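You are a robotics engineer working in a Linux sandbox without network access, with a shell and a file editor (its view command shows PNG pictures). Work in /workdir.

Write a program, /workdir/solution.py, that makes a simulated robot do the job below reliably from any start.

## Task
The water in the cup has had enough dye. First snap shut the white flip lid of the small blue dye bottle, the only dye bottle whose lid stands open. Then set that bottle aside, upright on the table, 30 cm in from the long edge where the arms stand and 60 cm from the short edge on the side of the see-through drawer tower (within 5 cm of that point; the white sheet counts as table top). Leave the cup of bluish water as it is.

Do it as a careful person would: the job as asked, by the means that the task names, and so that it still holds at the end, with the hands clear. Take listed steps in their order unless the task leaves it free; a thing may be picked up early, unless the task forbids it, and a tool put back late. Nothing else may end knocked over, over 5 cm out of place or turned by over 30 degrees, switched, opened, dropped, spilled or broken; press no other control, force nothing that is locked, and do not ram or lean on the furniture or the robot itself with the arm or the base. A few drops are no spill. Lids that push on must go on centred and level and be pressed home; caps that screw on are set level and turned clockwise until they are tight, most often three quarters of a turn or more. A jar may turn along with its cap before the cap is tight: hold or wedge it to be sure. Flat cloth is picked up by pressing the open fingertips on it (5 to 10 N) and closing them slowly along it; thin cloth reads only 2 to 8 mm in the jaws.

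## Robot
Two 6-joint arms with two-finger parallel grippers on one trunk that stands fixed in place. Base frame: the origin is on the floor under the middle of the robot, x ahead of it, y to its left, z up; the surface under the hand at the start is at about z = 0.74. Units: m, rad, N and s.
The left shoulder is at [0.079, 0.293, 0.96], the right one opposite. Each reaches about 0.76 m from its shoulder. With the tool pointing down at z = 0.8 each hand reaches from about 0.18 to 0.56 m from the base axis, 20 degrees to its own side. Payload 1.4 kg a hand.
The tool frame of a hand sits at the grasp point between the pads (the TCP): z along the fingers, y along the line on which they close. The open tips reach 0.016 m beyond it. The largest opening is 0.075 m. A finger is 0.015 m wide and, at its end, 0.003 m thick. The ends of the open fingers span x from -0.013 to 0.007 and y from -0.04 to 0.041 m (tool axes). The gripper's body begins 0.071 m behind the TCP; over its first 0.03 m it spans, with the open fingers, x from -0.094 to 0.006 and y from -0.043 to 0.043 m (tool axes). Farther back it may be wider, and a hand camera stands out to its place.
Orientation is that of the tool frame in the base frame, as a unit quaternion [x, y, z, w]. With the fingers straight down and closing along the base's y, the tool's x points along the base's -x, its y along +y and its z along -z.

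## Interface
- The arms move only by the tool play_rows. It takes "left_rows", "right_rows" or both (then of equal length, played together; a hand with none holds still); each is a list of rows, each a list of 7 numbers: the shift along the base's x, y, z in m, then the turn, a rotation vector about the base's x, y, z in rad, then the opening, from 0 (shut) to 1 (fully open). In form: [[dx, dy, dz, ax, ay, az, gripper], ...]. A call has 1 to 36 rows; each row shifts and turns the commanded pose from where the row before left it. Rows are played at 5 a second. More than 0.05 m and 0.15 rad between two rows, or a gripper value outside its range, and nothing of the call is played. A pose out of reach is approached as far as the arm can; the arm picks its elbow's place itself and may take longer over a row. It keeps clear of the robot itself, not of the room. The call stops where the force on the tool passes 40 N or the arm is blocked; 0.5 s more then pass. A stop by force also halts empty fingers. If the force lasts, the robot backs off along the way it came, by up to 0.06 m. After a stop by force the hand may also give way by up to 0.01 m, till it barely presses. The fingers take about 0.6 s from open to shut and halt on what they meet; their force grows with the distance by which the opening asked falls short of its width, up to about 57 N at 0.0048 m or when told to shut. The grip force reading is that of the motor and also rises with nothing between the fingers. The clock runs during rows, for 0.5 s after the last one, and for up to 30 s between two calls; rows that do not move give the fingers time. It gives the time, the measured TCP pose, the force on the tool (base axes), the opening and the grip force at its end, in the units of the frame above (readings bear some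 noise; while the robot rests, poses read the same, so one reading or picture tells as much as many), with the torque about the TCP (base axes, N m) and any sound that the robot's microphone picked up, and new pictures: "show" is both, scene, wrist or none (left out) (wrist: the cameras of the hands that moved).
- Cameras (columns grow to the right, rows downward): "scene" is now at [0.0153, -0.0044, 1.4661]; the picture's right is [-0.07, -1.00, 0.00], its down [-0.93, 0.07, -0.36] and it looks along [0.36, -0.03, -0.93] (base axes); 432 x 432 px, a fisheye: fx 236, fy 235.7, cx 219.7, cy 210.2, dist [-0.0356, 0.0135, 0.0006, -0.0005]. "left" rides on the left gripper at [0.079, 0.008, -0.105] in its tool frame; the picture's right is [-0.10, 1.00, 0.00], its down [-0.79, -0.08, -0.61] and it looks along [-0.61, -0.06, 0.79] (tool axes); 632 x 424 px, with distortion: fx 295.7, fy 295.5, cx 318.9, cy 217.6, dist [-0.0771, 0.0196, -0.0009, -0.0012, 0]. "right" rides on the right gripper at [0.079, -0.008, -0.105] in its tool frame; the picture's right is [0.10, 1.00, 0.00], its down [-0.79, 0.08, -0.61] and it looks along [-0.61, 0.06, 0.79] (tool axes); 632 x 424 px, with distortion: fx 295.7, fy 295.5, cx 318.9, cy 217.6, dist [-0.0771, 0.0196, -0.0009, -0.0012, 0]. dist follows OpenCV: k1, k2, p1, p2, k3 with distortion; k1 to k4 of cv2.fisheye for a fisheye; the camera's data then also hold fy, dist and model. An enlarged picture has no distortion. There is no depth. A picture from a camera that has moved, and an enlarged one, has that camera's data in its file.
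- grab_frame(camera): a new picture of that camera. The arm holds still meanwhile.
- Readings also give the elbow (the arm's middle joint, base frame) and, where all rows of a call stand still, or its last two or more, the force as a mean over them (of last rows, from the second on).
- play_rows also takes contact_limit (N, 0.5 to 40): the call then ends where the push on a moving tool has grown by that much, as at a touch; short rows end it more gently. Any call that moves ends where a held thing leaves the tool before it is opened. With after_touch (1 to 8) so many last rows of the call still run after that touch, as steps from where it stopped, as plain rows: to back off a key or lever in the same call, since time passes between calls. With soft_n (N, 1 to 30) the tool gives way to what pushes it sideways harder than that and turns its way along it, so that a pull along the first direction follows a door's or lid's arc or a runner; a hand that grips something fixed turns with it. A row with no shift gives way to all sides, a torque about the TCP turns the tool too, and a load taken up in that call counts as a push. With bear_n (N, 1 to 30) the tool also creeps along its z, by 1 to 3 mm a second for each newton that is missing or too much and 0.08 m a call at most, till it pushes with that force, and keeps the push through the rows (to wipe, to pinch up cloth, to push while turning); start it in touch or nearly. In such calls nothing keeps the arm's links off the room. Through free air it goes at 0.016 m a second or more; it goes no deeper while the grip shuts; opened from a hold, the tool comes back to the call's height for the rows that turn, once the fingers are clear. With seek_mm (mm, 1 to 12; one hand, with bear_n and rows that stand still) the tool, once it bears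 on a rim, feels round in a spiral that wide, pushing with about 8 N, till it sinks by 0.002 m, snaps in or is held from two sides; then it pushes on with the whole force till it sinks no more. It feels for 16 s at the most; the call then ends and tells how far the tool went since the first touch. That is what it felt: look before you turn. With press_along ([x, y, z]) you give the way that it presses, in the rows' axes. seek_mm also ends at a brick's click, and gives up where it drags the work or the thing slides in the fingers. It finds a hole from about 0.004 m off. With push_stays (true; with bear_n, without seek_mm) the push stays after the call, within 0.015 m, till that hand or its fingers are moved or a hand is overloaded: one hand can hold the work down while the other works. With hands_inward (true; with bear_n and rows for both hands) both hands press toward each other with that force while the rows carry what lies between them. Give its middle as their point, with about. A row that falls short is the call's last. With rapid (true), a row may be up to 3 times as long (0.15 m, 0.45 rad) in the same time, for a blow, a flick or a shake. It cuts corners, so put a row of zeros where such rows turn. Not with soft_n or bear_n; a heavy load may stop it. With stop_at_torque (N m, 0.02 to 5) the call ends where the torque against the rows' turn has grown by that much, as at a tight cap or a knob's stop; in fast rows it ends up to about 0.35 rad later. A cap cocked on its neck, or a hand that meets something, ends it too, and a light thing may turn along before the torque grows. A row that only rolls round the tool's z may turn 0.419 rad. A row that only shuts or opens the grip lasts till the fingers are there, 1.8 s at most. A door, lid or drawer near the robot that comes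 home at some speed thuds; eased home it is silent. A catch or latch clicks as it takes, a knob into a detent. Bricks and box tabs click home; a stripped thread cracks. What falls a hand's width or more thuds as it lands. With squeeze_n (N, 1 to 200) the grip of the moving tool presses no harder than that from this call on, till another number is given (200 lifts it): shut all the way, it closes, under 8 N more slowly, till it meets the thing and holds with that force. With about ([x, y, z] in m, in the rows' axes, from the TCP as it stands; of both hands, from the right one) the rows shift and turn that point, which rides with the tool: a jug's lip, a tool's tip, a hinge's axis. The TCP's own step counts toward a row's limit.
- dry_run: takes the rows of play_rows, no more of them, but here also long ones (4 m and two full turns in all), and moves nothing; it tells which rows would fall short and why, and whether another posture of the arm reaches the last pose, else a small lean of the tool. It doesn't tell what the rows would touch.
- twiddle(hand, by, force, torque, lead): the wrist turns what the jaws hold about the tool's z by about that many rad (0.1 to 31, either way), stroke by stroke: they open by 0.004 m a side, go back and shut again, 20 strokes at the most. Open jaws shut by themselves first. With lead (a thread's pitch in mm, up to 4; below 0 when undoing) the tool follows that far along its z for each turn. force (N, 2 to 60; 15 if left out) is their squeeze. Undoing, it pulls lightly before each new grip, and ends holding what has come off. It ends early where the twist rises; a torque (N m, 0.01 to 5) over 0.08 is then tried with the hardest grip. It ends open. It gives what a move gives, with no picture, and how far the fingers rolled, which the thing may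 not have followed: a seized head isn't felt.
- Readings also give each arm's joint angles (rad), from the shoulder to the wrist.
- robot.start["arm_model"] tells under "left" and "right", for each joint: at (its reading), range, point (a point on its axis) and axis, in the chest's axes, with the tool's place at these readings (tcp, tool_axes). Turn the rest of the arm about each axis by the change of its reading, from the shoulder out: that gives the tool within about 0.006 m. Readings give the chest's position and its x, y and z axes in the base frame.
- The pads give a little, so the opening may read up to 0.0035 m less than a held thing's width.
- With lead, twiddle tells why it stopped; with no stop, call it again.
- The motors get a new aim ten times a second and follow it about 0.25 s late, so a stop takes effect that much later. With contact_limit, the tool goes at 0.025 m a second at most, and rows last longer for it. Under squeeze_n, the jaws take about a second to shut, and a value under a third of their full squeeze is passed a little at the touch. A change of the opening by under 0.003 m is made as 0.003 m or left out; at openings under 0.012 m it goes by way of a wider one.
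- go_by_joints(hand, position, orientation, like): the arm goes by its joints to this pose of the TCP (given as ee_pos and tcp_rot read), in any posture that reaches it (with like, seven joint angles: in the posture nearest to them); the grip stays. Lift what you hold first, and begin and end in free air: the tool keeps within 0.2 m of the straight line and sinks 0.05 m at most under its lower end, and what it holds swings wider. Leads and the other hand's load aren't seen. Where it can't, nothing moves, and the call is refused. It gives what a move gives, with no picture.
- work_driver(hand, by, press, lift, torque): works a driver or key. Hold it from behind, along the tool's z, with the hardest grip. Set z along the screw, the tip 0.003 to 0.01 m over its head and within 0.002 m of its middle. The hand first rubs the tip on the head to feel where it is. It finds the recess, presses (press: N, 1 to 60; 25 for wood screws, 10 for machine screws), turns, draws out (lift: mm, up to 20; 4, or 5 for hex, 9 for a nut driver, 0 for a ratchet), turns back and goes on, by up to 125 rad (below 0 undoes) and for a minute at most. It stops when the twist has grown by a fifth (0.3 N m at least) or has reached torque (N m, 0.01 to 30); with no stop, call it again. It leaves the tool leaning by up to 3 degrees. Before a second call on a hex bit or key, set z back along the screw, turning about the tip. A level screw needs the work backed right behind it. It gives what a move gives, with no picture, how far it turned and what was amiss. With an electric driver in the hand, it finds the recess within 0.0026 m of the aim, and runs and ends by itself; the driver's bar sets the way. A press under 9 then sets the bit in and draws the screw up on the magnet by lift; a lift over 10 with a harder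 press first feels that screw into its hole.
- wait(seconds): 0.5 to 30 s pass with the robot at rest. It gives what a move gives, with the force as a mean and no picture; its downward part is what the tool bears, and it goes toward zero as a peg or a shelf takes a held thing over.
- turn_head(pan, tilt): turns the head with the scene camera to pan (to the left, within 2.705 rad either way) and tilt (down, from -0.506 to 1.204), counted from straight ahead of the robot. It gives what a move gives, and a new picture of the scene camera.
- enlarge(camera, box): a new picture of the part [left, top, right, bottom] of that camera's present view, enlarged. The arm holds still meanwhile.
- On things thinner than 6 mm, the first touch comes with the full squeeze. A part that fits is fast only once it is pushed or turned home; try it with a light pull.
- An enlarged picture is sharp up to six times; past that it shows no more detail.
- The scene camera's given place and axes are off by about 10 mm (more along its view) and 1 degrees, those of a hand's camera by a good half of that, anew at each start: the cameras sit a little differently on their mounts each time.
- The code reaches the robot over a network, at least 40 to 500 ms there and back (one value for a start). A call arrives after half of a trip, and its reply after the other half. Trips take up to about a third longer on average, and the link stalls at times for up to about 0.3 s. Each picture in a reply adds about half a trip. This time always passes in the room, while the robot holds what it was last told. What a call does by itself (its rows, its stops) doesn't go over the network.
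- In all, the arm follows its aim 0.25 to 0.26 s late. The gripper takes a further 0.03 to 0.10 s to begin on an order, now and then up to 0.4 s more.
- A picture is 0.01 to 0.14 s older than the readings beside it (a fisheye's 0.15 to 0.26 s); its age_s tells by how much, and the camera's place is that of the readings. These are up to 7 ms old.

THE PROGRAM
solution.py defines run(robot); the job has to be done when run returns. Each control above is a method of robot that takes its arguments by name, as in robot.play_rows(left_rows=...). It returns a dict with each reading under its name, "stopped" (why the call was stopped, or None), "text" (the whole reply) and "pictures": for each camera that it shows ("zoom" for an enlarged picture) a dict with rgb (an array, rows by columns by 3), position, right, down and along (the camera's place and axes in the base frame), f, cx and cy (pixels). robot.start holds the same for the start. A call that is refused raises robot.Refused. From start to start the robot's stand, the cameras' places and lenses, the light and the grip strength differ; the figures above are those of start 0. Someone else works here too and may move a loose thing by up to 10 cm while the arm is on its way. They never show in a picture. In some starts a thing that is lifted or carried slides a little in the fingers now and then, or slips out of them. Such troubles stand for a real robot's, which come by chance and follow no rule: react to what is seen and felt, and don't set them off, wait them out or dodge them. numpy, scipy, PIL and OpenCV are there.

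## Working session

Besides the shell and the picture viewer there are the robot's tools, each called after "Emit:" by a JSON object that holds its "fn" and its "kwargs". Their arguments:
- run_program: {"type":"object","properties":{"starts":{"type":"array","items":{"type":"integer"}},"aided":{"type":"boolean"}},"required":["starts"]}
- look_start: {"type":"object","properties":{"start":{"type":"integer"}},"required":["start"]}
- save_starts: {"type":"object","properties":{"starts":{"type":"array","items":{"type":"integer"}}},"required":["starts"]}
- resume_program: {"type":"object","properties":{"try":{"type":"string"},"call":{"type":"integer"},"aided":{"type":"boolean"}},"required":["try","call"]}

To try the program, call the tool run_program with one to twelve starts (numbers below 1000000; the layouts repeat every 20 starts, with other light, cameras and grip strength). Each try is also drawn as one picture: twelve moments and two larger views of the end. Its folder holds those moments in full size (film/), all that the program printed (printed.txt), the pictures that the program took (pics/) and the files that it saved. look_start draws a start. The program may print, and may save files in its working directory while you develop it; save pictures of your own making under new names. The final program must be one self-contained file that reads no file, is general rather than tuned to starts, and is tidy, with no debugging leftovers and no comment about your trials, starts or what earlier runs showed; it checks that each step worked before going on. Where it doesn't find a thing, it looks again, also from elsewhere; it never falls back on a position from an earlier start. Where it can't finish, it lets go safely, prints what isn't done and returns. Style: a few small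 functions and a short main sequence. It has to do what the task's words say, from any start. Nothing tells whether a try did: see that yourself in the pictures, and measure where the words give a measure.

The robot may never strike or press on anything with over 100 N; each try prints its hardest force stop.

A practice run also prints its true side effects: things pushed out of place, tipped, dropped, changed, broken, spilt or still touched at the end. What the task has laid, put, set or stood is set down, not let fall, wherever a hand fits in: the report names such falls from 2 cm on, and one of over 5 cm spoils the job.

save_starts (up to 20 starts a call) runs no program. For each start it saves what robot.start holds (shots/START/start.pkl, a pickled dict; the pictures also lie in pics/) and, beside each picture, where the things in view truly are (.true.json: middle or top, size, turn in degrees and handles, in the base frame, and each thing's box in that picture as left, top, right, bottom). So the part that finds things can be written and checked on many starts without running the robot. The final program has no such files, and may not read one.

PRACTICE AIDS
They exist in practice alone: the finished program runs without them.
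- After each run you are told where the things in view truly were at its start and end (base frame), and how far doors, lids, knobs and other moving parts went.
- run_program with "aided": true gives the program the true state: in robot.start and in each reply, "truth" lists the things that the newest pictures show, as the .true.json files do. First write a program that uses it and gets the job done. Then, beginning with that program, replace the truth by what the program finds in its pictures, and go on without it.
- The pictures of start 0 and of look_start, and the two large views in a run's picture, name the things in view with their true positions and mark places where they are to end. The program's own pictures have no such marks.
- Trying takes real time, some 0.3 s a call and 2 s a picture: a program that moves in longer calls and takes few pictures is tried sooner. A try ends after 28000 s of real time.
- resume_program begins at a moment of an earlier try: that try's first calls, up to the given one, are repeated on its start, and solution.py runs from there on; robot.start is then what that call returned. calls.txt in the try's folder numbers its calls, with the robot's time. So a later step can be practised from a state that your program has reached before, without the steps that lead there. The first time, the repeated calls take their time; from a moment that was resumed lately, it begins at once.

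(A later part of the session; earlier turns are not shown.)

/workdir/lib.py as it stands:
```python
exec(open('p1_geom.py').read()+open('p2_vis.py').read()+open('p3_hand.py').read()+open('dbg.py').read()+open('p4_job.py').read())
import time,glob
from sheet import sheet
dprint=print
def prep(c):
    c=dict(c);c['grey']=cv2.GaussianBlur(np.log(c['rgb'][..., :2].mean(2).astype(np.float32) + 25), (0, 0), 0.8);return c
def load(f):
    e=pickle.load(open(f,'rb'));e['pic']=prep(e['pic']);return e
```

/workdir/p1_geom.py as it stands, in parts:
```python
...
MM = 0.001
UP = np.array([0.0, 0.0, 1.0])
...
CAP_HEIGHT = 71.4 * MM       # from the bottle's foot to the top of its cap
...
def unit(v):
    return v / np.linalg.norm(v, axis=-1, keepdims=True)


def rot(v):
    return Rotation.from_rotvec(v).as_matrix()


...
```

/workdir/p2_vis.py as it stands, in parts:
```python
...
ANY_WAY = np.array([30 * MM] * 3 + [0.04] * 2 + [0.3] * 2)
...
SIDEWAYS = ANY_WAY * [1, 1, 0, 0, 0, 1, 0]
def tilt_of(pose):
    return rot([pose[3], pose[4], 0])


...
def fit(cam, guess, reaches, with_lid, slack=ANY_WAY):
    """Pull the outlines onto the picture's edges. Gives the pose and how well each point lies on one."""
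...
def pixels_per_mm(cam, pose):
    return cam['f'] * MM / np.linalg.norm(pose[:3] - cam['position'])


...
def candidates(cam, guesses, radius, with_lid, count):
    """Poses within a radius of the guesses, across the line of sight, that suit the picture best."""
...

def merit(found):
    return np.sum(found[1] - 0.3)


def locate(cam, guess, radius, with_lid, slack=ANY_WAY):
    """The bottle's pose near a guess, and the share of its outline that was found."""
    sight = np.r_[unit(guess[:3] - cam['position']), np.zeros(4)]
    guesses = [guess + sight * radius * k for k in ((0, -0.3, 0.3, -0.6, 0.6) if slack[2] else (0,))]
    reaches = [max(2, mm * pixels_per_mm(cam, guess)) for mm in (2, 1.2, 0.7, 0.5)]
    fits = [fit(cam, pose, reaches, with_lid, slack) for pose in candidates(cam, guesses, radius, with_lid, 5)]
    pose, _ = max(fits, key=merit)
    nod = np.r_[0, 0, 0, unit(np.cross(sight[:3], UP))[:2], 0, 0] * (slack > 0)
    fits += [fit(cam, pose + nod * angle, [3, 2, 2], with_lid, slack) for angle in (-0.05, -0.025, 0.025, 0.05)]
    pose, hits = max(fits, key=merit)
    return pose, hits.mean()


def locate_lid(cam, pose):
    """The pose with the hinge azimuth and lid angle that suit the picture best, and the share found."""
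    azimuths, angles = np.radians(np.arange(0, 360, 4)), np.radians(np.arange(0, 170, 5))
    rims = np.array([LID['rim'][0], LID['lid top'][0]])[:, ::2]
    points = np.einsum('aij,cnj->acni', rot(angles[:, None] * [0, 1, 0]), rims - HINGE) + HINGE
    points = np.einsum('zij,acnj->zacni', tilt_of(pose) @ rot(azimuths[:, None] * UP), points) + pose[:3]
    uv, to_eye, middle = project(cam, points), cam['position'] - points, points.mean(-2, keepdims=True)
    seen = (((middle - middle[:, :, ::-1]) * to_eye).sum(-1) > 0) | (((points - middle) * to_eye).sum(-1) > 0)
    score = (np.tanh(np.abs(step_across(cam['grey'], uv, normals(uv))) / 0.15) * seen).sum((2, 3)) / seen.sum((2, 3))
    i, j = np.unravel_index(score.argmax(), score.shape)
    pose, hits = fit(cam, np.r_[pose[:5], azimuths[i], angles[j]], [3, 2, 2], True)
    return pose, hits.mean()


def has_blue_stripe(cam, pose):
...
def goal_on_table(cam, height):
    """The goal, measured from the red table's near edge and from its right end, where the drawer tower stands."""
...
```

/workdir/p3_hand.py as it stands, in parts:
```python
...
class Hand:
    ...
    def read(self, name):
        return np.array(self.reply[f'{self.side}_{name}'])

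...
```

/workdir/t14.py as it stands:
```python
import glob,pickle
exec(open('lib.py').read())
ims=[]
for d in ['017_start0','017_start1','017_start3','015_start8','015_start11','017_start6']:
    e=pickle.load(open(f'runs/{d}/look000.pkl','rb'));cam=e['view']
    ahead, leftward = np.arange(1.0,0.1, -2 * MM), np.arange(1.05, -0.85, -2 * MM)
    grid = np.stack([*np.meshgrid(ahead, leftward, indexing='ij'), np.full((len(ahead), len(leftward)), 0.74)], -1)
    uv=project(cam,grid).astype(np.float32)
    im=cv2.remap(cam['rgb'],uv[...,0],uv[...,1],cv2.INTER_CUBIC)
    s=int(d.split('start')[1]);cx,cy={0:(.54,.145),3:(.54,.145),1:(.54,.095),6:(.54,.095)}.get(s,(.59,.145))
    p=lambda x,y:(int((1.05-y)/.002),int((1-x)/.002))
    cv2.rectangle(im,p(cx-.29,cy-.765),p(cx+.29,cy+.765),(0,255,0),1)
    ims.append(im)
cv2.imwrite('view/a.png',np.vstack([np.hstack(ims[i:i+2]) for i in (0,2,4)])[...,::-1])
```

```bash
cd /workdir; for s in 13 14 16 17; do echo == $s; cat runs/018_start$s/dbg.txt | cut -c1-180 | grep -v -e blueness -e shut/open -e calib; done
```

```text
== 13
0 scene  at [375.  63. 794.] [  0.   1. 208. 152.] 0.64 
table 0.73 0.38 -1.0 0.291 -0.602
1 left [-30.5 -77.6  36. ] at [369.  59. 811.] [  1.   1. 206. 149.] 0.66 (150.0, ([0.372, 0.06, 0.775], 0, 118.0), ([0.461, 0.128], 90.0))
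2 left [ 1.4 -0.2 29.2] at [370.  59. 812.] [  1.   1. 208. 149.] 0.45 (150.0, ([0.372, 0.06, 0.775], 0, 118.0), ([0.461, 0.128], 90.0))
3 left [ 0.5  1.4 -8.8] at [371.  59. 812.] [  1.   1. 208. 149.] 0.46 (150.0, ([0.372, 0.06, 0.775], 0, 118.0), ([0.461, 0.128], 90.0))
4 right [57.2 14.1 33.7] at [373.  65. 822.] [  4.   3. 208. 152.] 0.67 (150.0, ([0.372, 0.059, 0.775], 1, 118.0), ([0.461, 0.128], 90.0))
5 right [52.7  1.2  5.4] at [372.  63. 822.] [  5.   2. 208. 152.] 0.63 (150.0, ([0.372, 0.059, 0.775], 1, 118.0), ([0.461, 0.128], 90.0))
6 right [47.1 -0.8 -6.4] at [372.  61. 821.] [  5.   3. 208. 152.] 0.61 (150.1, ([0.372, 0.059, 0.775], 1, 118.0), ([0.461, 0.128], 90.0))
7 right [ 3.9  1.5 18.3] at [372.  64. 821.] [  3.   2. 208. 152.] 0.58 (34.1, ([0.373, 0.059, 0.775], 0, 119.0), ([0.463, 0.125], 83.0))
  >> right 90.7 {'heard': 'click'} None
press [-1.7 -0.4  1.4] [375.6  64.4 833.7] [ 0.4  0.4 -2.1] (-0.0, ([0.372, 0.06, 0.775], 0, 121.0), ([0.463, 0.125], 83.0))
8 scene  at [384.  65. 776.] [ -0.   3. 210.   3.] 0.65 
table 0.74 0.37 -1.0 0.297 -0.617
way [212. -92.  -0.]
9 right [66.  20.1 53.7] at [370.  70. 820.] [  3.   1. 210.   2.] 0.65 (-0.0, ([0.372, 0.06, 0.775], 0, 121.0), ([0.463, 0.125], 83.0))
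10 right [29.5  4.5  2.9] at [371.  69. 818.] [  2.   2. 210.   4.] 0.68 (-0.0, ([0.372, 0.06, 0.775], 0, 121.0), ([0.463, 0.125], 83.0))
11 right [-10.    0.5 -45.8] at [368.  67. 819.] [  2.   1. 210.   4.] 0.6 (-0.0, ([0.372, 0.06, 0.775], 0, 121.0), ([0.463, 0.125], 83.0))
12 right [ -3.2   2.  -48.7] at [367.  69. 819.] [  3.   1. 210.   4.] 0.61 (-0.0, ([0.372, 0.06, 0.775], 0, 121.0), ([0.463, 0.125], 83.0))
13 right [ -2.1   0.2 -48.9] at [367.  67. 820.] [  3.   2. 210.   3.] 0.65 (-0.0, ([0.373, 0.059, 0.775], 0, 120.0), ([0.463, 0.125], 83.0))
14 right [  7.    1.9 -69.9] at [573. -31. 861.] [ 11. -11. 210.  -5.] 0.56 (-0.0, ([0.581, -0.028, 0.785], 2, 112.0), ([0.463, 0.125], 83.0))
  step 30.5 [-4.3 -1.9  6.7]
  step 30.6 [-2.7 -0.5  6.9]
  step 30.7 [-1.6 -0.6  6.2]
  step 30.1 [-3.6 -2.5  6.9]
  step 30.0 [-2.7 -1.1  7.6]
  step 30.1 [-1.9 -1.3  6.9]
  step 29.9 [-3.6 -1.9  7.7]
  step 29.7 [-4.5 -2.4  8.1]
down 29.7 [-24.9 -14.  -45.7]
15 scene  at [598. -24. 790.] [ 1.  2. 44.  2.] 0.72 
table 0.74 0.37 -1.0 0.294 -0.605
way [-4.  9. -0.]
== 14
0 scene  at [373.  63. 799.] [ -0.   1. 207. 150.] 0.65 
table 0.76 0.38 -0.5 0.291 -0.614
1 left [-32.7 -80.3  39.9] at [367.  55. 810.] [ -1.  -3. 206. 149.] 0.74 (150.0, ([0.372, 0.06, 0.775], 0, 118.0), ([0.461, 0.128], 90.0))
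2 left [ 1.6 -4.1 23.9] at [368.  53. 811.] [ -1.  -3. 206. 149.] 0.58 (150.0, ([0.372, 0.06, 0.775], 0, 118.0), ([0.461, 0.128], 90.0))
3 left [-0.2  0.  -9.7] at [367.  54. 810.] [ -1.  -3. 206. 149.] 0.52 (150.0, ([0.372, 0.06, 0.775], 0, 118.0), ([0.461, 0.128], 90.0))
4 right [60.6 18.7 36.9] at [372.  67. 818.] [  1.   1. 207. 150.] 0.72 (150.0, ([0.372, 0.061, 0.775], 0, 118.0), ([0.461, 0.128], 90.0))
5 right [52.8 -0.9  4.4] at [372.  66. 819.] [  1.   0. 207. 150.] 0.63 (150.0, ([0.372, 0.061, 0.775], 0, 118.0), ([0.461, 0.128], 98.0))
6 right [47.6 -1.7 -5.4] at [372.  64. 819.] [  2.  -0. 207. 150.] 0.56 (150.0, ([0.372, 0.06, 0.775], 0, 118.0), ([0.461, 0.128], 102.0))
7 right [ 5.3 -0.3 17.3] at [373.  65. 819.] [  1.   1. 207. 150.] 0.61 (38.8, ([0.372, 0.061, 0.775], 0, 117.0), ([0.463, 0.128], 127.0))
press [-1.8 -0.8  0.3] [374.4  66.4 832.1] [ 3.  -0.1 -3.3] (8.0, ([0.373, 0.06, 0.775], 0, 123.0), ([0.463, 0.128], 128.0))
press [-2.9 -1.3  1.6] [374.4  66.4 828.4] [ 3.  -0.1 -2.1] (8.0, ([0.373, 0.06, 0.774], 0, 123.0), ([0.463, 0.128], 128.0))
  >> right 85.6 {'heard': 'click'} None
press [-1.6 -2.2  2.9] [374.6  66.7 826.9] [ 2.8 -0.4 -3.1] (-0.0, ([0.373, 0.06, 0.775], 0, 123.0), ([0.463, 0.128], 128.0))
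8 scene  at [378.  64. 790.] [ -1.   2. 210.  -1.] 0.68 
table 0.76 0.35 -0.5 0.294 -0.62
way [215. -89.  -0.]
9 right [77.8 15.3 54.4] at [375.  68. 817.] [  0.   1. 210.   4.] 0.68 (-0.0, ([0.373, 0.06, 0.775], 0, 123.0), ([0.463, 0.128], 128.0))
10 right [27.7  3.8  1.9] at [374.  67. 817.] [  0.   1. 210.   3.] 0.62 (-0.0, ([0.373, 0.06, 0.775], 0, 123.0), ([0.463, 0.128], 128.0))
11 right [ -7.2   0.8 -48.3] at [371.  66. 819.] [  1.  -0. 210.  -3.] 0.69 (-0.0, ([0.373, 0.06, 0.775], 0, 123.0), ([0.463, 0.128], 128.0))
12 right [ -9.   -1.2 -48. ] at [371.  64. 819.] [  1.  -1. 210.  -4.] 0.66 (-0.0, ([0.373, 0.059, 0.775], 0, 123.0), ([0.485, 0.14], 122.0))
13 right [ -8.   -1.1 -47.1] at [588. -23. 838.] [  1.  -0. 210.   1.] 0.63 (-0.0, ([0.587, -0.026, 0.796], 1, 122.0), ([0.487, 0.14], 135.0))
  step 9.9 [ 0.1 -0.3  2. ]
  step 6.9 [0.3 1.1 2.3]
  step 4.5 [0.4 0.8 2.1]
  step 0.9 [1.1 1.6 1.4]
  step -1.2 [-0.9  0.2  1.5]
  step -1.8 [1.1 0.1 0.9]
down -1.8 [ 0.3 -1.4 -9.2]
14 scene  at [590. -25. 801.] [ -0.   1. 210.  -1.] 0.74 
table 0.76 0.4 -0.5 0.291 -0.611
way [ 1.  9. -0.]
== 16
0 scene  at [370.  69. 802.] [  1.   0. 207. 150.] 0.66 
table 0.75 0.42 -1.5 0.285 -0.593
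1 left [-32.5 -87.2  41.7] at [371.  55. 809.] [  0.  -3. 207. 148.] 0.66 (150.0, ([0.372, 0.06, 0.775], 0, 118.0), ([0.461, 0.128], 90.0))
2 left [-1.9 -3.2 29. ] at [370.  52. 808.] [  0.  -3. 208. 148.] 0.49 (150.0, ([0.372, 0.06, 0.775], 0, 118.0), ([0.461, 0.128], 90.0))
3 left [-0.1  0.9 -7.7] at [369.  52. 808.] [  0.  -3. 208. 148.] 0.38 (150.0, ([0.372, 0.06, 0.775], 0, 118.0), ([0.461, 0.128], 90.0))
4 right [59.3 12.  33.8] at [372.  69. 824.] [  2.  -1. 207. 150.] 0.71 (150.0, ([0.372, 0.061, 0.775], 0, 118.0), ([0.461, 0.128], 90.0))
5 right [52.5  1.   3.6] at [369.  68. 826.] [  2.  -1. 207. 150.] 0.61 (150.0, ([0.372, 0.061, 0.775], 0, 118.0), ([0.461, 0.128], 90.0))
6 right [61.  -4.3 -3.5] at [384.  69. 818.] [  2.   4. 207. 150.] 0.51 (150.0, ([0.372, 0.061, 0.775], 0, 118.0), ([0.461, 0.129], 91.0))
7 scene  at [376.  73. 792.] [  0.   1. 210.  20.] 0.69 
table 0.75 0.43 -1.5 0.291 -0.599
8 right [53.5 14.3 32.5] at [373.  71. 825.] [  2.  -1. 210.  20.] 0.61 (21.5, ([0.373, 0.063, 0.775], 0, 118.0), ([0.461, 0.13], 145.0))
9 right [62.5 -1.4  5.8] at [379.  72. 820.] [  1.   2. 210.  20.] 0.63 (21.5, ([0.373, 0.063, 0.775], 0, 118.0), ([0.46, 0.13], 147.0))
10 right [46.7 -2.4 -4.3] at [381.  71. 819.] [  1.   3. 210.  20.] 0.57 (21.5, ([0.373, 0.063, 0.775], 0, 118.0), ([0.46, 0.13], 147.0))
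  >> right 129.7 {'heard': 'click'} None
11 right [-4.2  1.4 18.3] at [376.  70. 819.] [  2.  -0. 210.  20.] 0.59 (-0.0, ([0.373, 0.063, 0.775], 0, 118.0), ([0.46, 0.13], 147.0))
12 scene  at [380.  73. 785.] [  0.   2. 210.   2.] 0.66 
table 0.75 0.44 -1.5 0.294 -0.605
way [214. -94.  -0.]
13 right [71.3 13.5 49.4] at [375.  76. 822.] [  2.  -0. 210.   3.] 0.66 (-0.0, ([0.373, 0.063, 0.775], 0, 118.0), ([0.46, 0.13], 147.0))
14 right [29.2  2.4  1.3] at [374.  73. 822.] [  2.  -1. 210.   3.] 0.61 (-0.0, ([0.373, 0.063, 0.775], 0, 118.0), ([0.46, 0.13], 147.0))
15 right [ -7.3  -1.  -47.1] at [370.  69. 822.] [  3.  -2. 210.  -2.] 0.67 (-0.0, ([0.373, 0.063, 0.775], 0, 118.0), ([0.46, 0.13], 147.0))
16 right [-10.6  -1.8 -45.8] at [370.  69. 822.] [  3.  -2. 210.  -2.] 0.69 (-0.0, ([0.374, 0.062, 0.775], 0, 117.0), ([0.46, 0.13], 147.0))
  >> right 185.5 {'stopped in row 15 (right hand)': 'the held thing left the tool; the commanded pose is now the measured one'} stopped in row 15 (right hand): the held thing left 
17 scene  at [524.   4. 795.] [  1.   1. 210.  -3.] 0.72 
table 0.75 0.36 -2.0 0.288 -0.59
way [ 64. -15.  -0.]
18 right [85.1  4.  52.3] at [531.  12. 817.] [  0.   1. 210.  10.] 0.64 (0.0, ([0.521, -0.001, 0.775], 0, 102.0), ([0.46, 0.13], 147.0))
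19 right [22.1  1.2  2.8] at [524.   8. 819.] [  1.  -1. 210.   4.] 0.66 (0.0, ([0.521, -0.001, 0.775], 0, 102.0), ([0.46, 0.13], 147.0))
20 right [ -7.3   0.  -47.4] at [520.   5. 820.] [  2.  -2. 210.  -3.] 0.65 (0.0, ([0.521, -0.001, 0.775], 0, 102.0), ([0.46, 0.13], 147.0))
21 right [ -8.8  -0.3 -45.9] at [522.   5. 819.] [  2.  -1. 210.   2.] 0.65 (-0.0, ([0.521, -0.001, 0.775], 0, 103.0), ([0.46, 0.13], 147.0))
22 right [-11.3  -0.7 -48. ] at [583. -13. 844.] [  2.  -3. 210.  -4.] 0.71 (-0.0, ([0.585, -0.015, 0.797], 0, 102.0), ([0.46, 0.13], 135.0))
  step 6.4 [-0.3 -0.5  1.9]
  step 5.6 [-0.5  1.5  1.9]
  step 3.3 [-0.9  0.4  1.5]
  step 1.0 [1.4 1.1 1.1]
  step 0.9 [-1.3 -1.   1.7]
down 0.9 [-3.3 -0.9 -9.4]
23 scene  at [599. -10. 786.] [  0.   2. 210.   4.] 0.66 
table 0.75 0.37 -2.0 0.291 -0.599
way [-8. -9. -0.]
== 17
0 scene  at [391.  68. 828.] [ -0.  -1. 209. 151.] 0.69 
table 0.78 0.34 0.0 0.309 -0.629
1 left [-47.5 -76.1  35.7] at [373.  59. 811.] [  1.   2. 210. 149.] 0.77 (150.0, ([0.372, 0.06, 0.775], 0, 118.0), ([0.461, 0.128], 90.0))
2 left [-1.2  2.4 29.7] at [370.  61. 810.] [  1.   2. 210. 149.] 0.5 (150.0, ([0.372, 0.06, 0.775], 0, 118.0), ([0.461, 0.128], 90.0))
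3 left [-0.1  1.3 -9. ] at [372.  61. 811.] [  1.   2. 211. 149.] 0.44 (150.0, ([0.372, 0.06, 0.775], 0, 118.0), ([0.461, 0.128], 90.0))
4 right [47.6 12.9 51.4] at [381.  59. 801.] [ -0.   4. 209. 151.] 0.74 (150.0, ([0.372, 0.06, 0.775], 0, 118.0), ([0.461, 0.128], 90.0))
5 right [52.2 -0.   4.6] at [382.  59. 802.] [ -1.   3. 209. 151.] 0.65 (150.0, ([0.372, 0.06, 0.775], 0, 118.0), ([0.461, 0.128], 90.0))
6 right [63.2 -3.6 -1.3] at [398.  63. 791.] [ -1.   9. 209. 151.] 0.55 (150.0, ([0.372, 0.06, 0.775], 0, 118.0), ([0.46, 0.131], 94.0))
7 right [ 5.7  8.2 -1.7] at [393.  71. 806.] [ -1.   4. 209. 151.] 0.57 (48.6, ([0.384, 0.068, 0.775], 0, 135.0), ([0.459, 0.132], 139.0))
press [ 0.  -1.1 -1.1] [395.3  71.6 819.9] [2.3 3.1 4.1] (42.9, ([0.379, 0.068, 0.776], 8, 131.0), ([0.459, 0.132], 148.0))
press [-0.6 -1.5  0.1] [395.3  71.8 820. ] [2.3 2.9 1.5] (42.9, ([0.379, 0.068, 0.776], 8, 131.0), ([0.458, 0.132], 149.0))
press [-1.1 -0.8  1.6] [396.5  72.6 821.3] [ 1.1  2.1 -2.3] (42.9, ([0.38, 0.068, 0.776], 7, 131.0), ([0.458, 0.132], 151.0))
press [-1.5 -2.1  1.7] [397.2  73.2 820.4] [ 0.4  1.5 -3.9] (37.7, ([0.379, 0.069, 0.776], 7, 135.0), ([0.458, 0.132], 152.0))
press [-1.2 -1.8  0.9] [397.6  73.6 819.3] [-0.   1.1 -5.3] (32.3, ([0.379, 0.069, 0.776], 8, 140.0), ([0.458, 0.133], 154.0))
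press [-0.5 -1.4  3.1] [397.4  74.2 816.8] [ 0.2  0.5 -5.3] (21.6, ([0.378, 0.069, 0.776], 10, 147.0), ([0.458, 0.132], 156.0))
  >> right 127.4 {'heard': 'click'} None
press [ 0.2 -0.8  1.8] [397.4  73.8 812.9] [ 0.2  0.9 -3.9] (-0.0, ([0.378, 0.068, 0.776], 10, 154.0), ([0.458, 0.132], 157.0))
8 scene  at [407.  83. 819.] [ -1.  -0. 210.  -0.] 0.75 
table 0.78 0.43 0.0 0.315 -0.635
way [ 208. -118.   -0.]
9 right [58.2  4.6 59.1] at [390.  67. 809.] [ -1.   1. 210.   1.] 0.67 (-0.0, ([0.383, 0.074, 0.775], 0, 156.0), ([0.457, 0.132], 161.0))
10 right [33.4  5.3  1.2] at [393.  71. 809.] [ -2.   2. 210.  -9.] 0.63 (-0.0, ([0.383, 0.074, 0.775], 0, 156.0), ([0.457, 0.132], 161.0))
11 right [ -9.3   2.2 -49.1] at [387.  72. 812.] [ -0.  -0. 210.  -6.] 0.59 (-0.0, ([0.383, 0.074, 0.775], 0, 156.0), ([0.457, 0.132], 161.0))
12 right [ -4.7   0.9 -46.5] at [386.  74. 813.] [ -1.   0. 210.  -4.] 0.67 (-0.0, ([0.383, 0.074, 0.775], 0, 156.0), ([0.457, 0.132], 161.0))
13 right [ -7.2  -0.7 -44.5] at [386.  72. 813.] [ -1.   0. 210.  -1.] 0.61 (-0.0, ([0.384, 0.074, 0.775], 0, 155.0), ([0.454, 0.135], 159.0))
14 right [ -6.5  -0.8 -30.2] at [591. -45. 819.] [ -2.  -4. 210.  -7.] 0.67 (-0.0, ([0.592, -0.046, 0.785], 6, 147.0), ([0.455, 0.135], 154.0))
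  step 6.2 [-5.5 -2.   1.1]
  step 4.5 [-4.1 -1.9  0.3]
  step 3.4 [-0.8 -0.7  1. ]
  step -0.0 [-1.3 -0.8  0.6]
  step -0.8 [0.6 0.6 0.4]
down -0.8 [ 2.1 -0.2 -7.7]
15 scene  at [620. -40. 836.] [  0.  -1. 210.  -1.] 0.76 
table 0.78 0.34 0.0 0.306 -0.62
way [-14.  20.  -0.]
```

```bash
cd /workdir && python3 sheet.py 4 1600 runs/018_start16/fit005.jpg runs/018_start16/fit006.jpg runs/018_start17/fit006.jpg runs/018_start17/fit007.jpg runs/018_start14/fit006.jpg runs/018_start13/fit013.jpg runs/018_start13/fit014.jpg runs/018_start17/fit014.jpg; cat sheet.py
```

```text
import sys,pickle,cv2,numpy as np,glob
def sheet(ims,out='view/a.png',cols=4,w=400,labels=None):
    o=[]
    for i,im in enumerate(ims):
        s=min(w/im.shape[1],w*0.67/im.shape[0]) if len({x.shape for x in ims})>1 else w/im.shape[1]
        t=cv2.resize(im,None,fx=s,fy=s,interpolation=cv2.INTER_AREA)
        hh=int(w*0.675) if len({x.shape for x in ims})>1 else t.shape[0]
        c=np.zeros((hh,w,3),np.uint8);t=t[:hh,:w];c[:t.shape[0],:t.shape[1]]=t
        cv2.putText(c,str(labels[i] if labels else i),(4,16),0,0.5,(255,0,255),2)
        o.append(c)
    cols=min(cols,len(o))
    while len(o)%cols:o.append(0*o[0])
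    cv2.imwrite(out,np.vstack([np.hstack(o[i:i+cols]) for i in range(0,len(o),cols)])[...,::-1])
if __name__=='__main__':
    cols,w=int(sys.argv[1]),int(sys.argv[2]);fs=sys.argv[3:]
    sheet([cv2.imread(f)[...,::-1] for f in fs],cols=cols,w=w,labels=[f.split('/')[-3][:14]+' '+f.split('/')[-1][:-4] if f.count('/')>1 else f for f in fs])
```

View /workdir/view/a.png

```text
read_image /workdir/view/a.png failed: ret.returncode=1, ret.stderr=b'convert: the picture is 6400x3200 pixels; each side may be at most 4096\n'
```

```bash
cd /workdir && python3 sheet.py 4 400 runs/018_start16/fit005.jpg runs/018_start16/fit006.jpg runs/018_start17/fit006.jpg runs/018_start17/fit007.jpg runs/018_start14/fit006.jpg runs/018_start13/fit013.jpg runs/018_start13/fit014.jpg runs/018_start17/fit014.jpg
```

```text
(no output)
```

View /workdir/view/a.png

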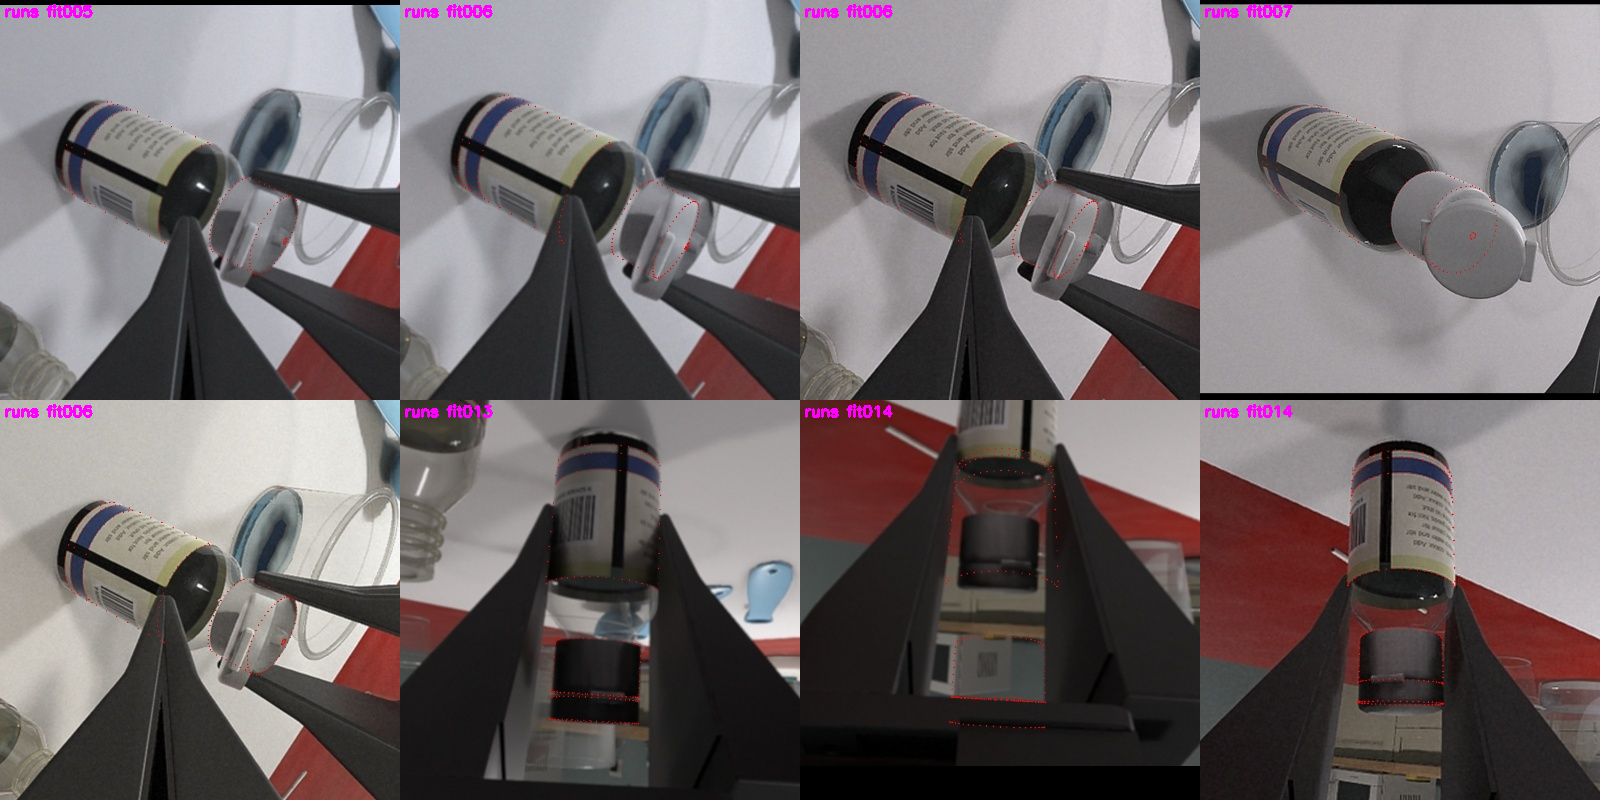

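```bash
cd /workdir && cat > t16.py <<'EOF'
exec(open('lib.py').read())
def rel(e,p): return ((e['tip']-p[:3])@tilt_of(p)@rot(UP*p[5])*1000).round(1)
e=load('runs/018_start13/look014.pkl');cam=e['pic'];guess=e['guess']
print(rel(e,guess),np.degrees(guess[3:]).round())
cv2.imwrite('view/b.png',cam['rgb'][...,::-1])
sight = np.r_[unit(guess[:3] - cam['position']), np.zeros(4)]
radius=e['radius']
guesses = [guess + sight * radius * k for k in (0, -0.3, 0.3, -0.6, 0.6)]
reaches = [max(2, mm * pixels_per_mm(cam, guess)) for mm in (2, 1.2, 0.7, 0.5)]
for c in candidates(cam,guesses,radius,True,8):
    f=fit(cam,c,reaches,True);print(rel(e,c),rel(e,f[0]),np.degrees(f[0][3:]).round(),f[1].mean().round(2),merit(f).round(),has_blue_stripe(cam,f[0]))
print('closer')
for d in sorted(glob.glob('runs/01[78]_*')):
    out=[]
    for n in (4,5,6):
        e=load(f'{d}/look{n:03d}.pkl')
        if e['side']!='right':continue
        g=e['guess'].copy()
        p,s=locate(e['pic'],g,e['radius'],True,ANY_WAY*[1,1,1,1,1,0,1])
        out.append(f"{rel(e,e['pose'])} {e['share']:.2f} -> {rel(e,p)} {np.degrees(p[3:]).round()} {s:.2f}")
    print(d[5:],*out,sep='\n   ')
EOF
python3 t16.py 2>&1 | grep -v blueness
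```

```text
[ -2.1   0.2 -48.9] [  3.   2. 210.   3.]
[  1.2   0.7 -34.7] [ -1.4   0.1 -36.2] [  4.   1. 210.  -2.] 0.62 65.0 True
[ -3.7   1.3 -70. ] [  7.2   2.  -69.8] [ 11. -10. 210.  -5.] 0.56 66.0 True
[-11.7  -0.  -42. ] [-10.5  -1.9 -42.5] [  2.  -1. 210.  -1.] 0.48 39.0 True
[-11.   -4.4 -41.7] [ -9.9  -2.8 -41.4] [  1.   2. 210.   2.] 0.37 16.0 True
[ 11.7   6.5 -48.1] [ 13.3   6.6 -47.6] [  4.   0. 210.   4.] 0.31 3.0 True
[ 13.4  -2.3 -48.7] [ 16.4  -2.4 -47.8] [  7.  -4. 210.  -1.] 0.36 13.0 True
[ 20.4   0.7 -74.5] [ 33.9   3.8 -69.5] [  9.  -5. 210.   1.] 0.45 45.0 False
[ 18.5  10.9 -73.8] [ 29.7  11.  -68.4] [ 10.  -9. 210.  -3.] 0.45 39.0 False
closer
017_start0
   [56.9 27.9 29.8] 0.68 -> [56.7 27.9 29.9] [  2.  -0. 208. 149.] 0.67
   [52.6  0.9  5.4] 0.66 -> [52.5  0.9  5.4] [  3.   0. 208. 152.] 0.64
   [48.1 -1.4 -6.2] 0.58 -> [46.8 -1.4 -5.5] [  4.  -1. 208. 150.] 0.53
017_start1
   [50.9 15.8 39.3] 0.69 -> [50.9 15.8 39.1] [ -0.   1. 208. 150.] 0.66
   [52.5  0.7  4.1] 0.64 -> [52.4  0.7  4.2] [  0.   1. 208. 150.] 0.67
   [46.3 -1.2 -4.9] 0.59 -> [46.1 -1.2 -4.6] [  0.   0. 208. 150.] 0.62
017_start2
   [53.8 27.6 29.4] 0.71 -> [52.6 27.6 29.8] [  4.  -1. 209. 149.] 0.70
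   [54.1  1.   4.2] 0.62 -> [53.5  0.6  4.6] [  4.  -1. 209. 150.] 0.57
   [47.2 -1.2 -5.5] 0.56 -> [54.5 -2.5 -4.1] [  3.   2. 209. 153.] 0.54
017_start3
   [65.7 30.5 42.4] 0.71 -> [65.9 30.5 42.2] [  1.   2. 208. 150.] 0.70
   [53.4 -0.6  6.2] 0.66 -> [53.5 -0.6  6.3] [  1.   2. 208. 150.] 0.67
   [46.6 -0.9 -5.3] 0.57 -> [46.8 -0.9 -5.5] [  1.   2. 208. 150.] 0.59
017_start4
   [61.6 29.  44. ] 0.70 -> [61.6 28.5 43.9] [ -1.   0. 208. 150.] 0.66
   [55.4 -1.3  5.7] 0.66 -> [55.  -1.2  5.9] [ -1.   1. 208. 150.] 0.63
   [46.8 -1.2 -6.1] 0.60 -> [46.8 -1.2 -6.2] [ -1.   1. 208. 151.] 0.62
017_start6
   [60.4 47.9 38.5] 0.69 -> [60.6 47.9 38.4] [ -1.   0. 208. 150.] 0.68
   [53.1  0.4  4.6] 0.67 -> [52.8  0.4  4.8] [  0.   0. 208. 150.] 0.65
   [45.8 -0.5 -6.1] 0.57 -> [46.6 -0.5 -6.7] [ -0.   1. 208. 152.] 0.60
018_start10
   [55.  26.2 45. ] 0.71 -> [55.2 26.4 44.6] [ -1.   2. 209. 150.] 0.69
   [73.6 -3.6  5.7] 0.51 -> [54.3  0.1  3.4] [ -0.   2. 209. 151.] 0.59
   [28.   1.6 -8.4] 0.64 -> [32.2  0.3 -6.4] [ -0.   4. 209. 149.] 0.57
018_start12
   [47.3 20.4 36.4] 0.69 -> [46.7 20.3 36.5] [  1.  -2. 208. 146.] 0.73
   [54.9  0.2  2.6] 0.61 -> [55.3  0.3  2.1] [  1.  -1. 208. 152.] 0.59
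   [47.4 -2.5 -5.7] 0.57 -> [47.5 -2.2 -5.8] [  1.  -2. 208. 151.] 0.55
018_start13
   [57.2 14.1 33.7] 0.67 -> [91.4 15.  51.5] [  0.   6. 208. 154.] 0.49
   [52.7  1.2  5.4] 0.63 -> [53.4  1.3  4.9] [  4.   3. 208. 152.] 0.60
   [47.1 -0.8 -6.4] 0.61 -> [47.1 -0.7 -6.5] [  4.   3. 208. 151.] 0.58
018_start14
   [60.6 18.7 36.9] 0.72 -> [60.8 18.6 36.8] [  1.   1. 207. 151.] 0.70
   [52.8 -0.9  4.4] 0.63 -> [52.7 -0.8  4.4] [  1.   0. 207. 150.] 0.65
   [47.6 -1.7 -5.4] 0.56 -> [48.6 -1.5 -6.2] [  1.   1. 207. 151.] 0.60
018_start15
   [61.8 33.1 38.3] 0.74 -> [61.7 33.2 38.2] [ -0.  -2. 207. 151.] 0.67
   [55.2  0.6  5.1] 0.60 -> [55.2  0.7  5.1] [  0.  -2. 207. 152.] 0.58
   [47.6 -2.7 -6.4] 0.53 -> [46.9 -2.8 -6. ] [  1.  -2. 207. 149.] 0.54
018_start16
   [59.3 12.  33.8] 0.71 -> [60.  12.  33.4] [  1.  -1. 207. 151.] 0.65
   [52.5  1.   3.6] 0.61 -> [53.1  1.1  3.1] [  2.  -1. 207. 151.] 0.60
   [61.  -4.3 -3.5] 0.51 -> [48.2 -1.  -7. ] [  2.  -1. 207. 151.] 0.54
018_start17
   [47.6 12.9 51.4] 0.74 -> [47.6 12.8 51.4] [ -0.   4. 209. 150.] 0.67
   [52.2 -0.   4.6] 0.65 -> [52.3 -0.1  4.5] [ -1.   3. 209. 152.] 0.58
   [63.2 -3.6 -1.3] 0.55 -> [47.   0.5 -4.5] [ -0.   3. 209. 156.] 0.55
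018_start5
   [59.1 20.9 44.1] 0.75 -> [59. 21. 44.] [ -0.   1. 209. 150.] 0.69
   [54.1  0.9  5.3] 0.65 -> [54.2  1.   5.2] [ -0.   1. 209. 151.] 0.65
018_start7
   [56.8 18.5 34.5] 0.74 -> [57.1 18.6 34.3] [  2.  -1. 208. 150.] 0.73
   [53.6  0.6  4.6] 0.61 -> [53.6  0.7  4.4] [  3.  -1. 208. 150.] 0.61
   [47.1 -1.4 -6.1] 0.60 -> [47.  -1.4 -6. ] [  3.  -1. 208. 150.] 0.62
018_start9
   [57.9 16.5 44.6] 0.75 -> [58.3 16.6 44.3] [  1.   4. 208. 151.] 0.71
   [54.1 -2.1  4.4] 0.65 -> [53.9 -2.1  4.6] [  2.   4. 208. 150.] 0.67
   [46.8 -1.8 -5.9] 0.61 -> [47.3 -1.7 -6.3] [  2.   4. 208. 151.] 0.61
```

View /workdir/view/b.png

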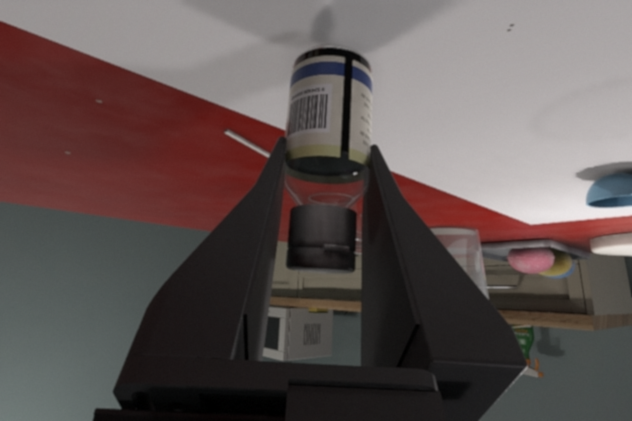

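```bash
cd /workdir && python3 - <<'EOF'
s=open('p2_vis.py').read()
a=s.index('def merit(found):');b=s.index('def locate_lid')
s=s[:a]+'''def locate(cam, guess, radius, with_lid, slack=ANY_WAY):
    """The bottle's pose near a guess, and the share of its outline that was found."""
    def merit(found):
        surprise = (found[0] - guess)[:5] / radius * [2, 2, 2, 0.3, 0.3]
        return np.sum(found[1] - 0.3) - 4 * surprise @ surprise

    sight = np.r_[unit(guess[:3] - cam['position']), np.zeros(4)]
    guesses = [guess + sight * radius * k for k in ((0, -0.3, 0.3, -0.6, 0.6) if slack[2] else (0,))]
    reaches = [max(2, mm * pixels_per_mm(cam, guess)) for mm in (2, 1.2, 0.7, 0.5)]
    fits = [fit(cam, pose, reaches, with_lid, slack) for pose in candidates(cam, guesses, radius, with_lid, 5)]
    pose, _ = max(fits, key=merit)
    if slack[2]:
        level = np.r_[pose[:3], guess[3:]]
        nearer = [level + sight * np.linalg.norm(pose[:3] - cam['position']) * k for k in np.linspace(-0.2, 0.1, 7)]
        fits += [fit(cam, next(candidates(cam, [p], 8 * MM, with_lid, 1)), reaches[1:], with_lid) for p in nearer]
        pose, _ = max(fits, key=merit)
        nod = np.r_[0, 0, 0, unit(np.cross(sight[:3], UP))[:2], 0, 0]
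        fits += [fit(cam, pose + nod * angle, [3, 2, 2], with_lid) for angle in (-0.05, -0.025, 0.025, 0.05)]
    pose, hits = max(fits, key=merit)
    return pose, hits.mean()


'''+s[b:]
open('p2_vis.py','w').write(s)
EOF
cat > t17.py <<'EOF'
import sys
exec(open('lib.py').read())
from multiprocessing import Pool
def rel(e,p): return ((e['tip']-p[:3])@tilt_of(p)@rot(UP*p[5])*1000).round(1)
def one(f):
    e=load(f)
    if e['side']=='scene':return None
    sl=SIDEWAYS if e['slack'][2]==0 else ANY_WAY
    t=time.process_time();p,s=locate(e['pic'],e['guess'],e['radius'],e['with_lid'],sl);t=time.process_time()-t
    d=np.linalg.norm(rel(e,p)-rel(e,e['pose']))
    return f,d,t,f"{f[5:-4]} {e['side']} r{e['radius']*1000:.0f} guess {rel(e,e['guess'])} old {rel(e,e['pose'])} {e['share']:.2f} -> {rel(e,p)} {np.degrees(p[3:]).round()} {s:.2f}",s
if __name__=='__main__':
    fs=sorted(glob.glob('runs/01[78]_*/look*.pkl'))
    R=[r for r in Pool(4).map(one,fs) if r]
    print(len(R),'time',np.mean([r[2] for r in R]))
    for r in R:
        if r[1]>2.5:print(r[3])
EOF
nproc; OMP_NUM_THREADS=1 python3 t17.py
```

```text
2
204 time 2.194530419357844
017_start6/look012 right r15 guess [ -3.7  -0.2 -47. ] old [ -4.1   1.1 -47.4] 0.58 -> [ -2.    1.6 -46. ] [  0.   1. 210.   3.] 0.68
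018_start10/look005 right r15 guess [53.9  0.6  4.7] old [73.6 -3.6  5.7] 0.51 -> [54.2 -0.2  3.7] [ -0.   2. 209. 151.] 0.58
018_start10/look006 right r15 guess [45.8  0.2 -1.7] old [28.   1.6 -8.4] 0.64 -> [43.  -1.4 -2.2] [ -2.   8. 209. 151.] 0.48
018_start13/look007 right r15 guess [ 2.7 -1.7 17.8] old [ 3.9  1.5 18.3] 0.58 -> [ 8.2  0.  21.6] [  3.   3. 208. 152.] 0.59
018_start13/look014 right r25 guess [ -2.1   0.2 -48.9] old [  7.    1.9 -69.9] 0.56 -> [  1.6   0.7 -34.3] [  2.   2. 210.   3.] 0.65
018_start15/look007 right r15 guess [ 2.8  0.3 16.6] old [-0.5 -0.1 13.4] 0.47 -> [ 4.9 -2.  18.7] [  1.  -1. 207. 150.] 0.60
018_start16/look006 right r15 guess [47.7  1.  -7.1] old [61.  -4.3 -3.5] 0.51 -> [47.9 -1.2 -7. ] [  2.  -1. 207. 150.] 0.56
018_start16/look009 right r15 guess [55.7  0.5  4.8] old [62.5 -1.4  5.8] 0.63 -> [52.7  0.7  3.7] [  2.  -1. 210.  20.] 0.57
018_start16/look022 right r25 guess [ -8.8  -0.3 -45.9] old [-11.3  -0.7 -48. ] 0.71 -> [ -8.6  -0.6 -45.4] [  1.  -0. 210.   4.] 0.70
018_start17/look006 right r15 guess [46.7  0.7 -4.8] old [63.2 -3.6 -1.3] 0.55 -> [47.4  0.4 -4.9] [ -1.   3. 209. 151.] 0.60
018_start17/look013 right r15 guess [ -6.5  -0.  -44.2] old [ -7.2  -0.7 -44.5] 0.61 -> [ -3.   -0.1 -41.5] [ -3.   3. 210.  -1.] 0.65
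018_start7/look013 right r25 guess [ -8.5  -1.5 -46.2] old [  3.7   2.7 -66.7] 0.58 -> [ -9.   -1.5 -47.2] [  3.  -2. 210.  -4.] 0.65
018_start9/look007 right r15 guess [ 3.  -0.5 17.4] old [ 7.2 -0.6 19.2] 0.59 -> [ 1.9  1.2 14.5] [  2.   4. 208. 153.] 0.59
```

```bash
cd /workdir && cat > t18.py <<'EOF'
exec(open('lib.py').read())
dprint=lambda *a:None
import re
E=[]
for d in sorted(glob.glob('runs/018_*')):
    s=int(d.split('start')[1]);goal=np.array([0.6,-0.02])
    L=[pickle.load(open(f,'rb')) for f in sorted(glob.glob(d+'/look*.pkl'))]
    first=[e for e in L if e['side']=='scene'][0];h0=first['pose'][2]-CAP_HEIGHT
    for i,e in enumerate(L[:-1]):
        if e['side']!='scene' or e['share']<0.55:continue
        b=[t for t in L[i+1]['truth'] if t['name']=='blue dye bottle']
        if not b:continue
        true_way=goal-b[0]['centre'][:2];cam=e['view'];p=e['pose'][:3];h=p[2]-CAP_HEIGHT
        row=[]
        for H in (0.74,h,h0,(h0+0.74)/2,h0+0.005):
            q=cam['position']+(p-cam['position'])*(H+CAP_HEIGHT-cam['position'][2])/(p[2]-cam['position'][2])
            row.append(((goal_on_table(cam,H)-q)[:2]-true_way)*1000)
        E.append(row);print(s,i,round((h-0.74)*1000),np.round(row).astype(int).tolist())
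E=np.array(E);print(E.mean(0).round(1).tolist(),E.std(0).round(1).tolist(),sep='\n')
EOF
python3 t18.py; grep -h "step" runs/018_*/dbg.txt | awk '{printf "%s ", $2}'; sed -i "s/'017_start0','017_start1','017_start3','015_start8','015_start11','017_start6'/'018_start10','018_start17'/; s/for i in (0,2,4)/for i in (0,)/" t14.py; python3 t14.py
```

```text
10 0 -23 [[-2, 0], [-8, -19], [-8, -19], [-5, -9], [-5, -16]]
10 8 -33 [[-2, 3], [-8, -29], [-8, -19], [-5, -6], [-6, -13]]
12 0 -16 [[-7, 9], [-10, -5], [-10, -5], [-8, 2], [-10, 0]]
12 8 -27 [[-8, 9], [-14, -14], [-10, -4], [-9, 3], [-11, -1]]
13 0 -18 [[-8, 18], [-12, 4], [-12, 4], [-10, 11], [-9, 7]]
13 8 -36 [[-8, 18], [-16, -12], [-12, 5], [-10, 12], [-9, 8]]
14 0 -13 [[-9, 8], [-10, -2], [-10, -2], [-9, 2], [-10, 2]]
14 8 -22 [[-9, 11], [-12, -9], [-9, -2], [-9, 4], [-10, 4]]
15 0 -23 [[-6, 7], [-9, -16], [-9, -16], [-9, -6], [-9, -9]]
15 8 -37 [[-6, 4], [-11, -29], [-9, -16], [-9, -2], [-10, -12]]
16 0 -9 [[-10, 13], [-13, 3], [-13, 3], [-13, 10], [-13, 10]]
16 7 -19 [[-11, 14], [-12, -4], [-10, 3], [-10, 10], [-10, 10]]
16 12 -26 [[-10, 14], [-13, -11], [-10, 3], [-10, 10], [-10, 10]]
16 17 -17 [[-8, 17], [-15, 4], [-9, 6], [-9, 13], [-8, 13]]
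17 0 16 [[-10, -33], [-10, -17], [-10, -17], [-8, -24], [-7, -10]]
17 8 8 [[-11, -31], [-9, -24], [-10, -17], [-9, -24], [-7, -10]]
5 0 -29 [[-7, 26], [-13, 0], [-13, 0], [-11, 13], [-10, 3]]
5 9 -36 [[-6, 27], [-10, -7], [-10, 0], [-8, 13], [-10, 3]]
7 0 -8 [[-8, 19], [-10, 10], [-10, 10], [-8, 16], [-7, 16]]
7 8 -24 [[-8, 20], [-12, -1], [-10, 13], [-8, 16], [-7, 16]]
9 0 -21 [[-9, 7], [-11, -13], [-11, -13], [-8, -3], [-11, -10]]
9 8 -26 [[-5, 7], [-11, -19], [-11, -13], [-8, -3], [-8, -9]]
[[-7.7, 8.5], [-11.2, -9.5], [-10.2, -4.4], [-8.9, 2.6], [-9.0, 0.5]]
[[2.4, 14.6], [2.0, 10.6], [1.3, 9.9], [1.7, 11.2], [1.8, 9.9]]
8.2 4.3 0.9 -0.0 -0.1 7.8 5.7 3.5 1.0 -2.0 -2.4 30.5 30.6 30.7 30.1 30.0 30.1 29.9 29.7 9.9 6.9 4.5 0.9 -1.2 -1.8 7.5 4.3 0.0 -0.0 6.4 5.6 3.3 1.0 0.9 6.2 4.5 3.4 -0.0 -0.8 9.4 6.6 3.9 1.3 -1.4 -1.6 19.0 18.7 18.4 18.5 18.3 18.0 18.2 18.3 7.1 7.0 5.4 2.7 2.3 
```

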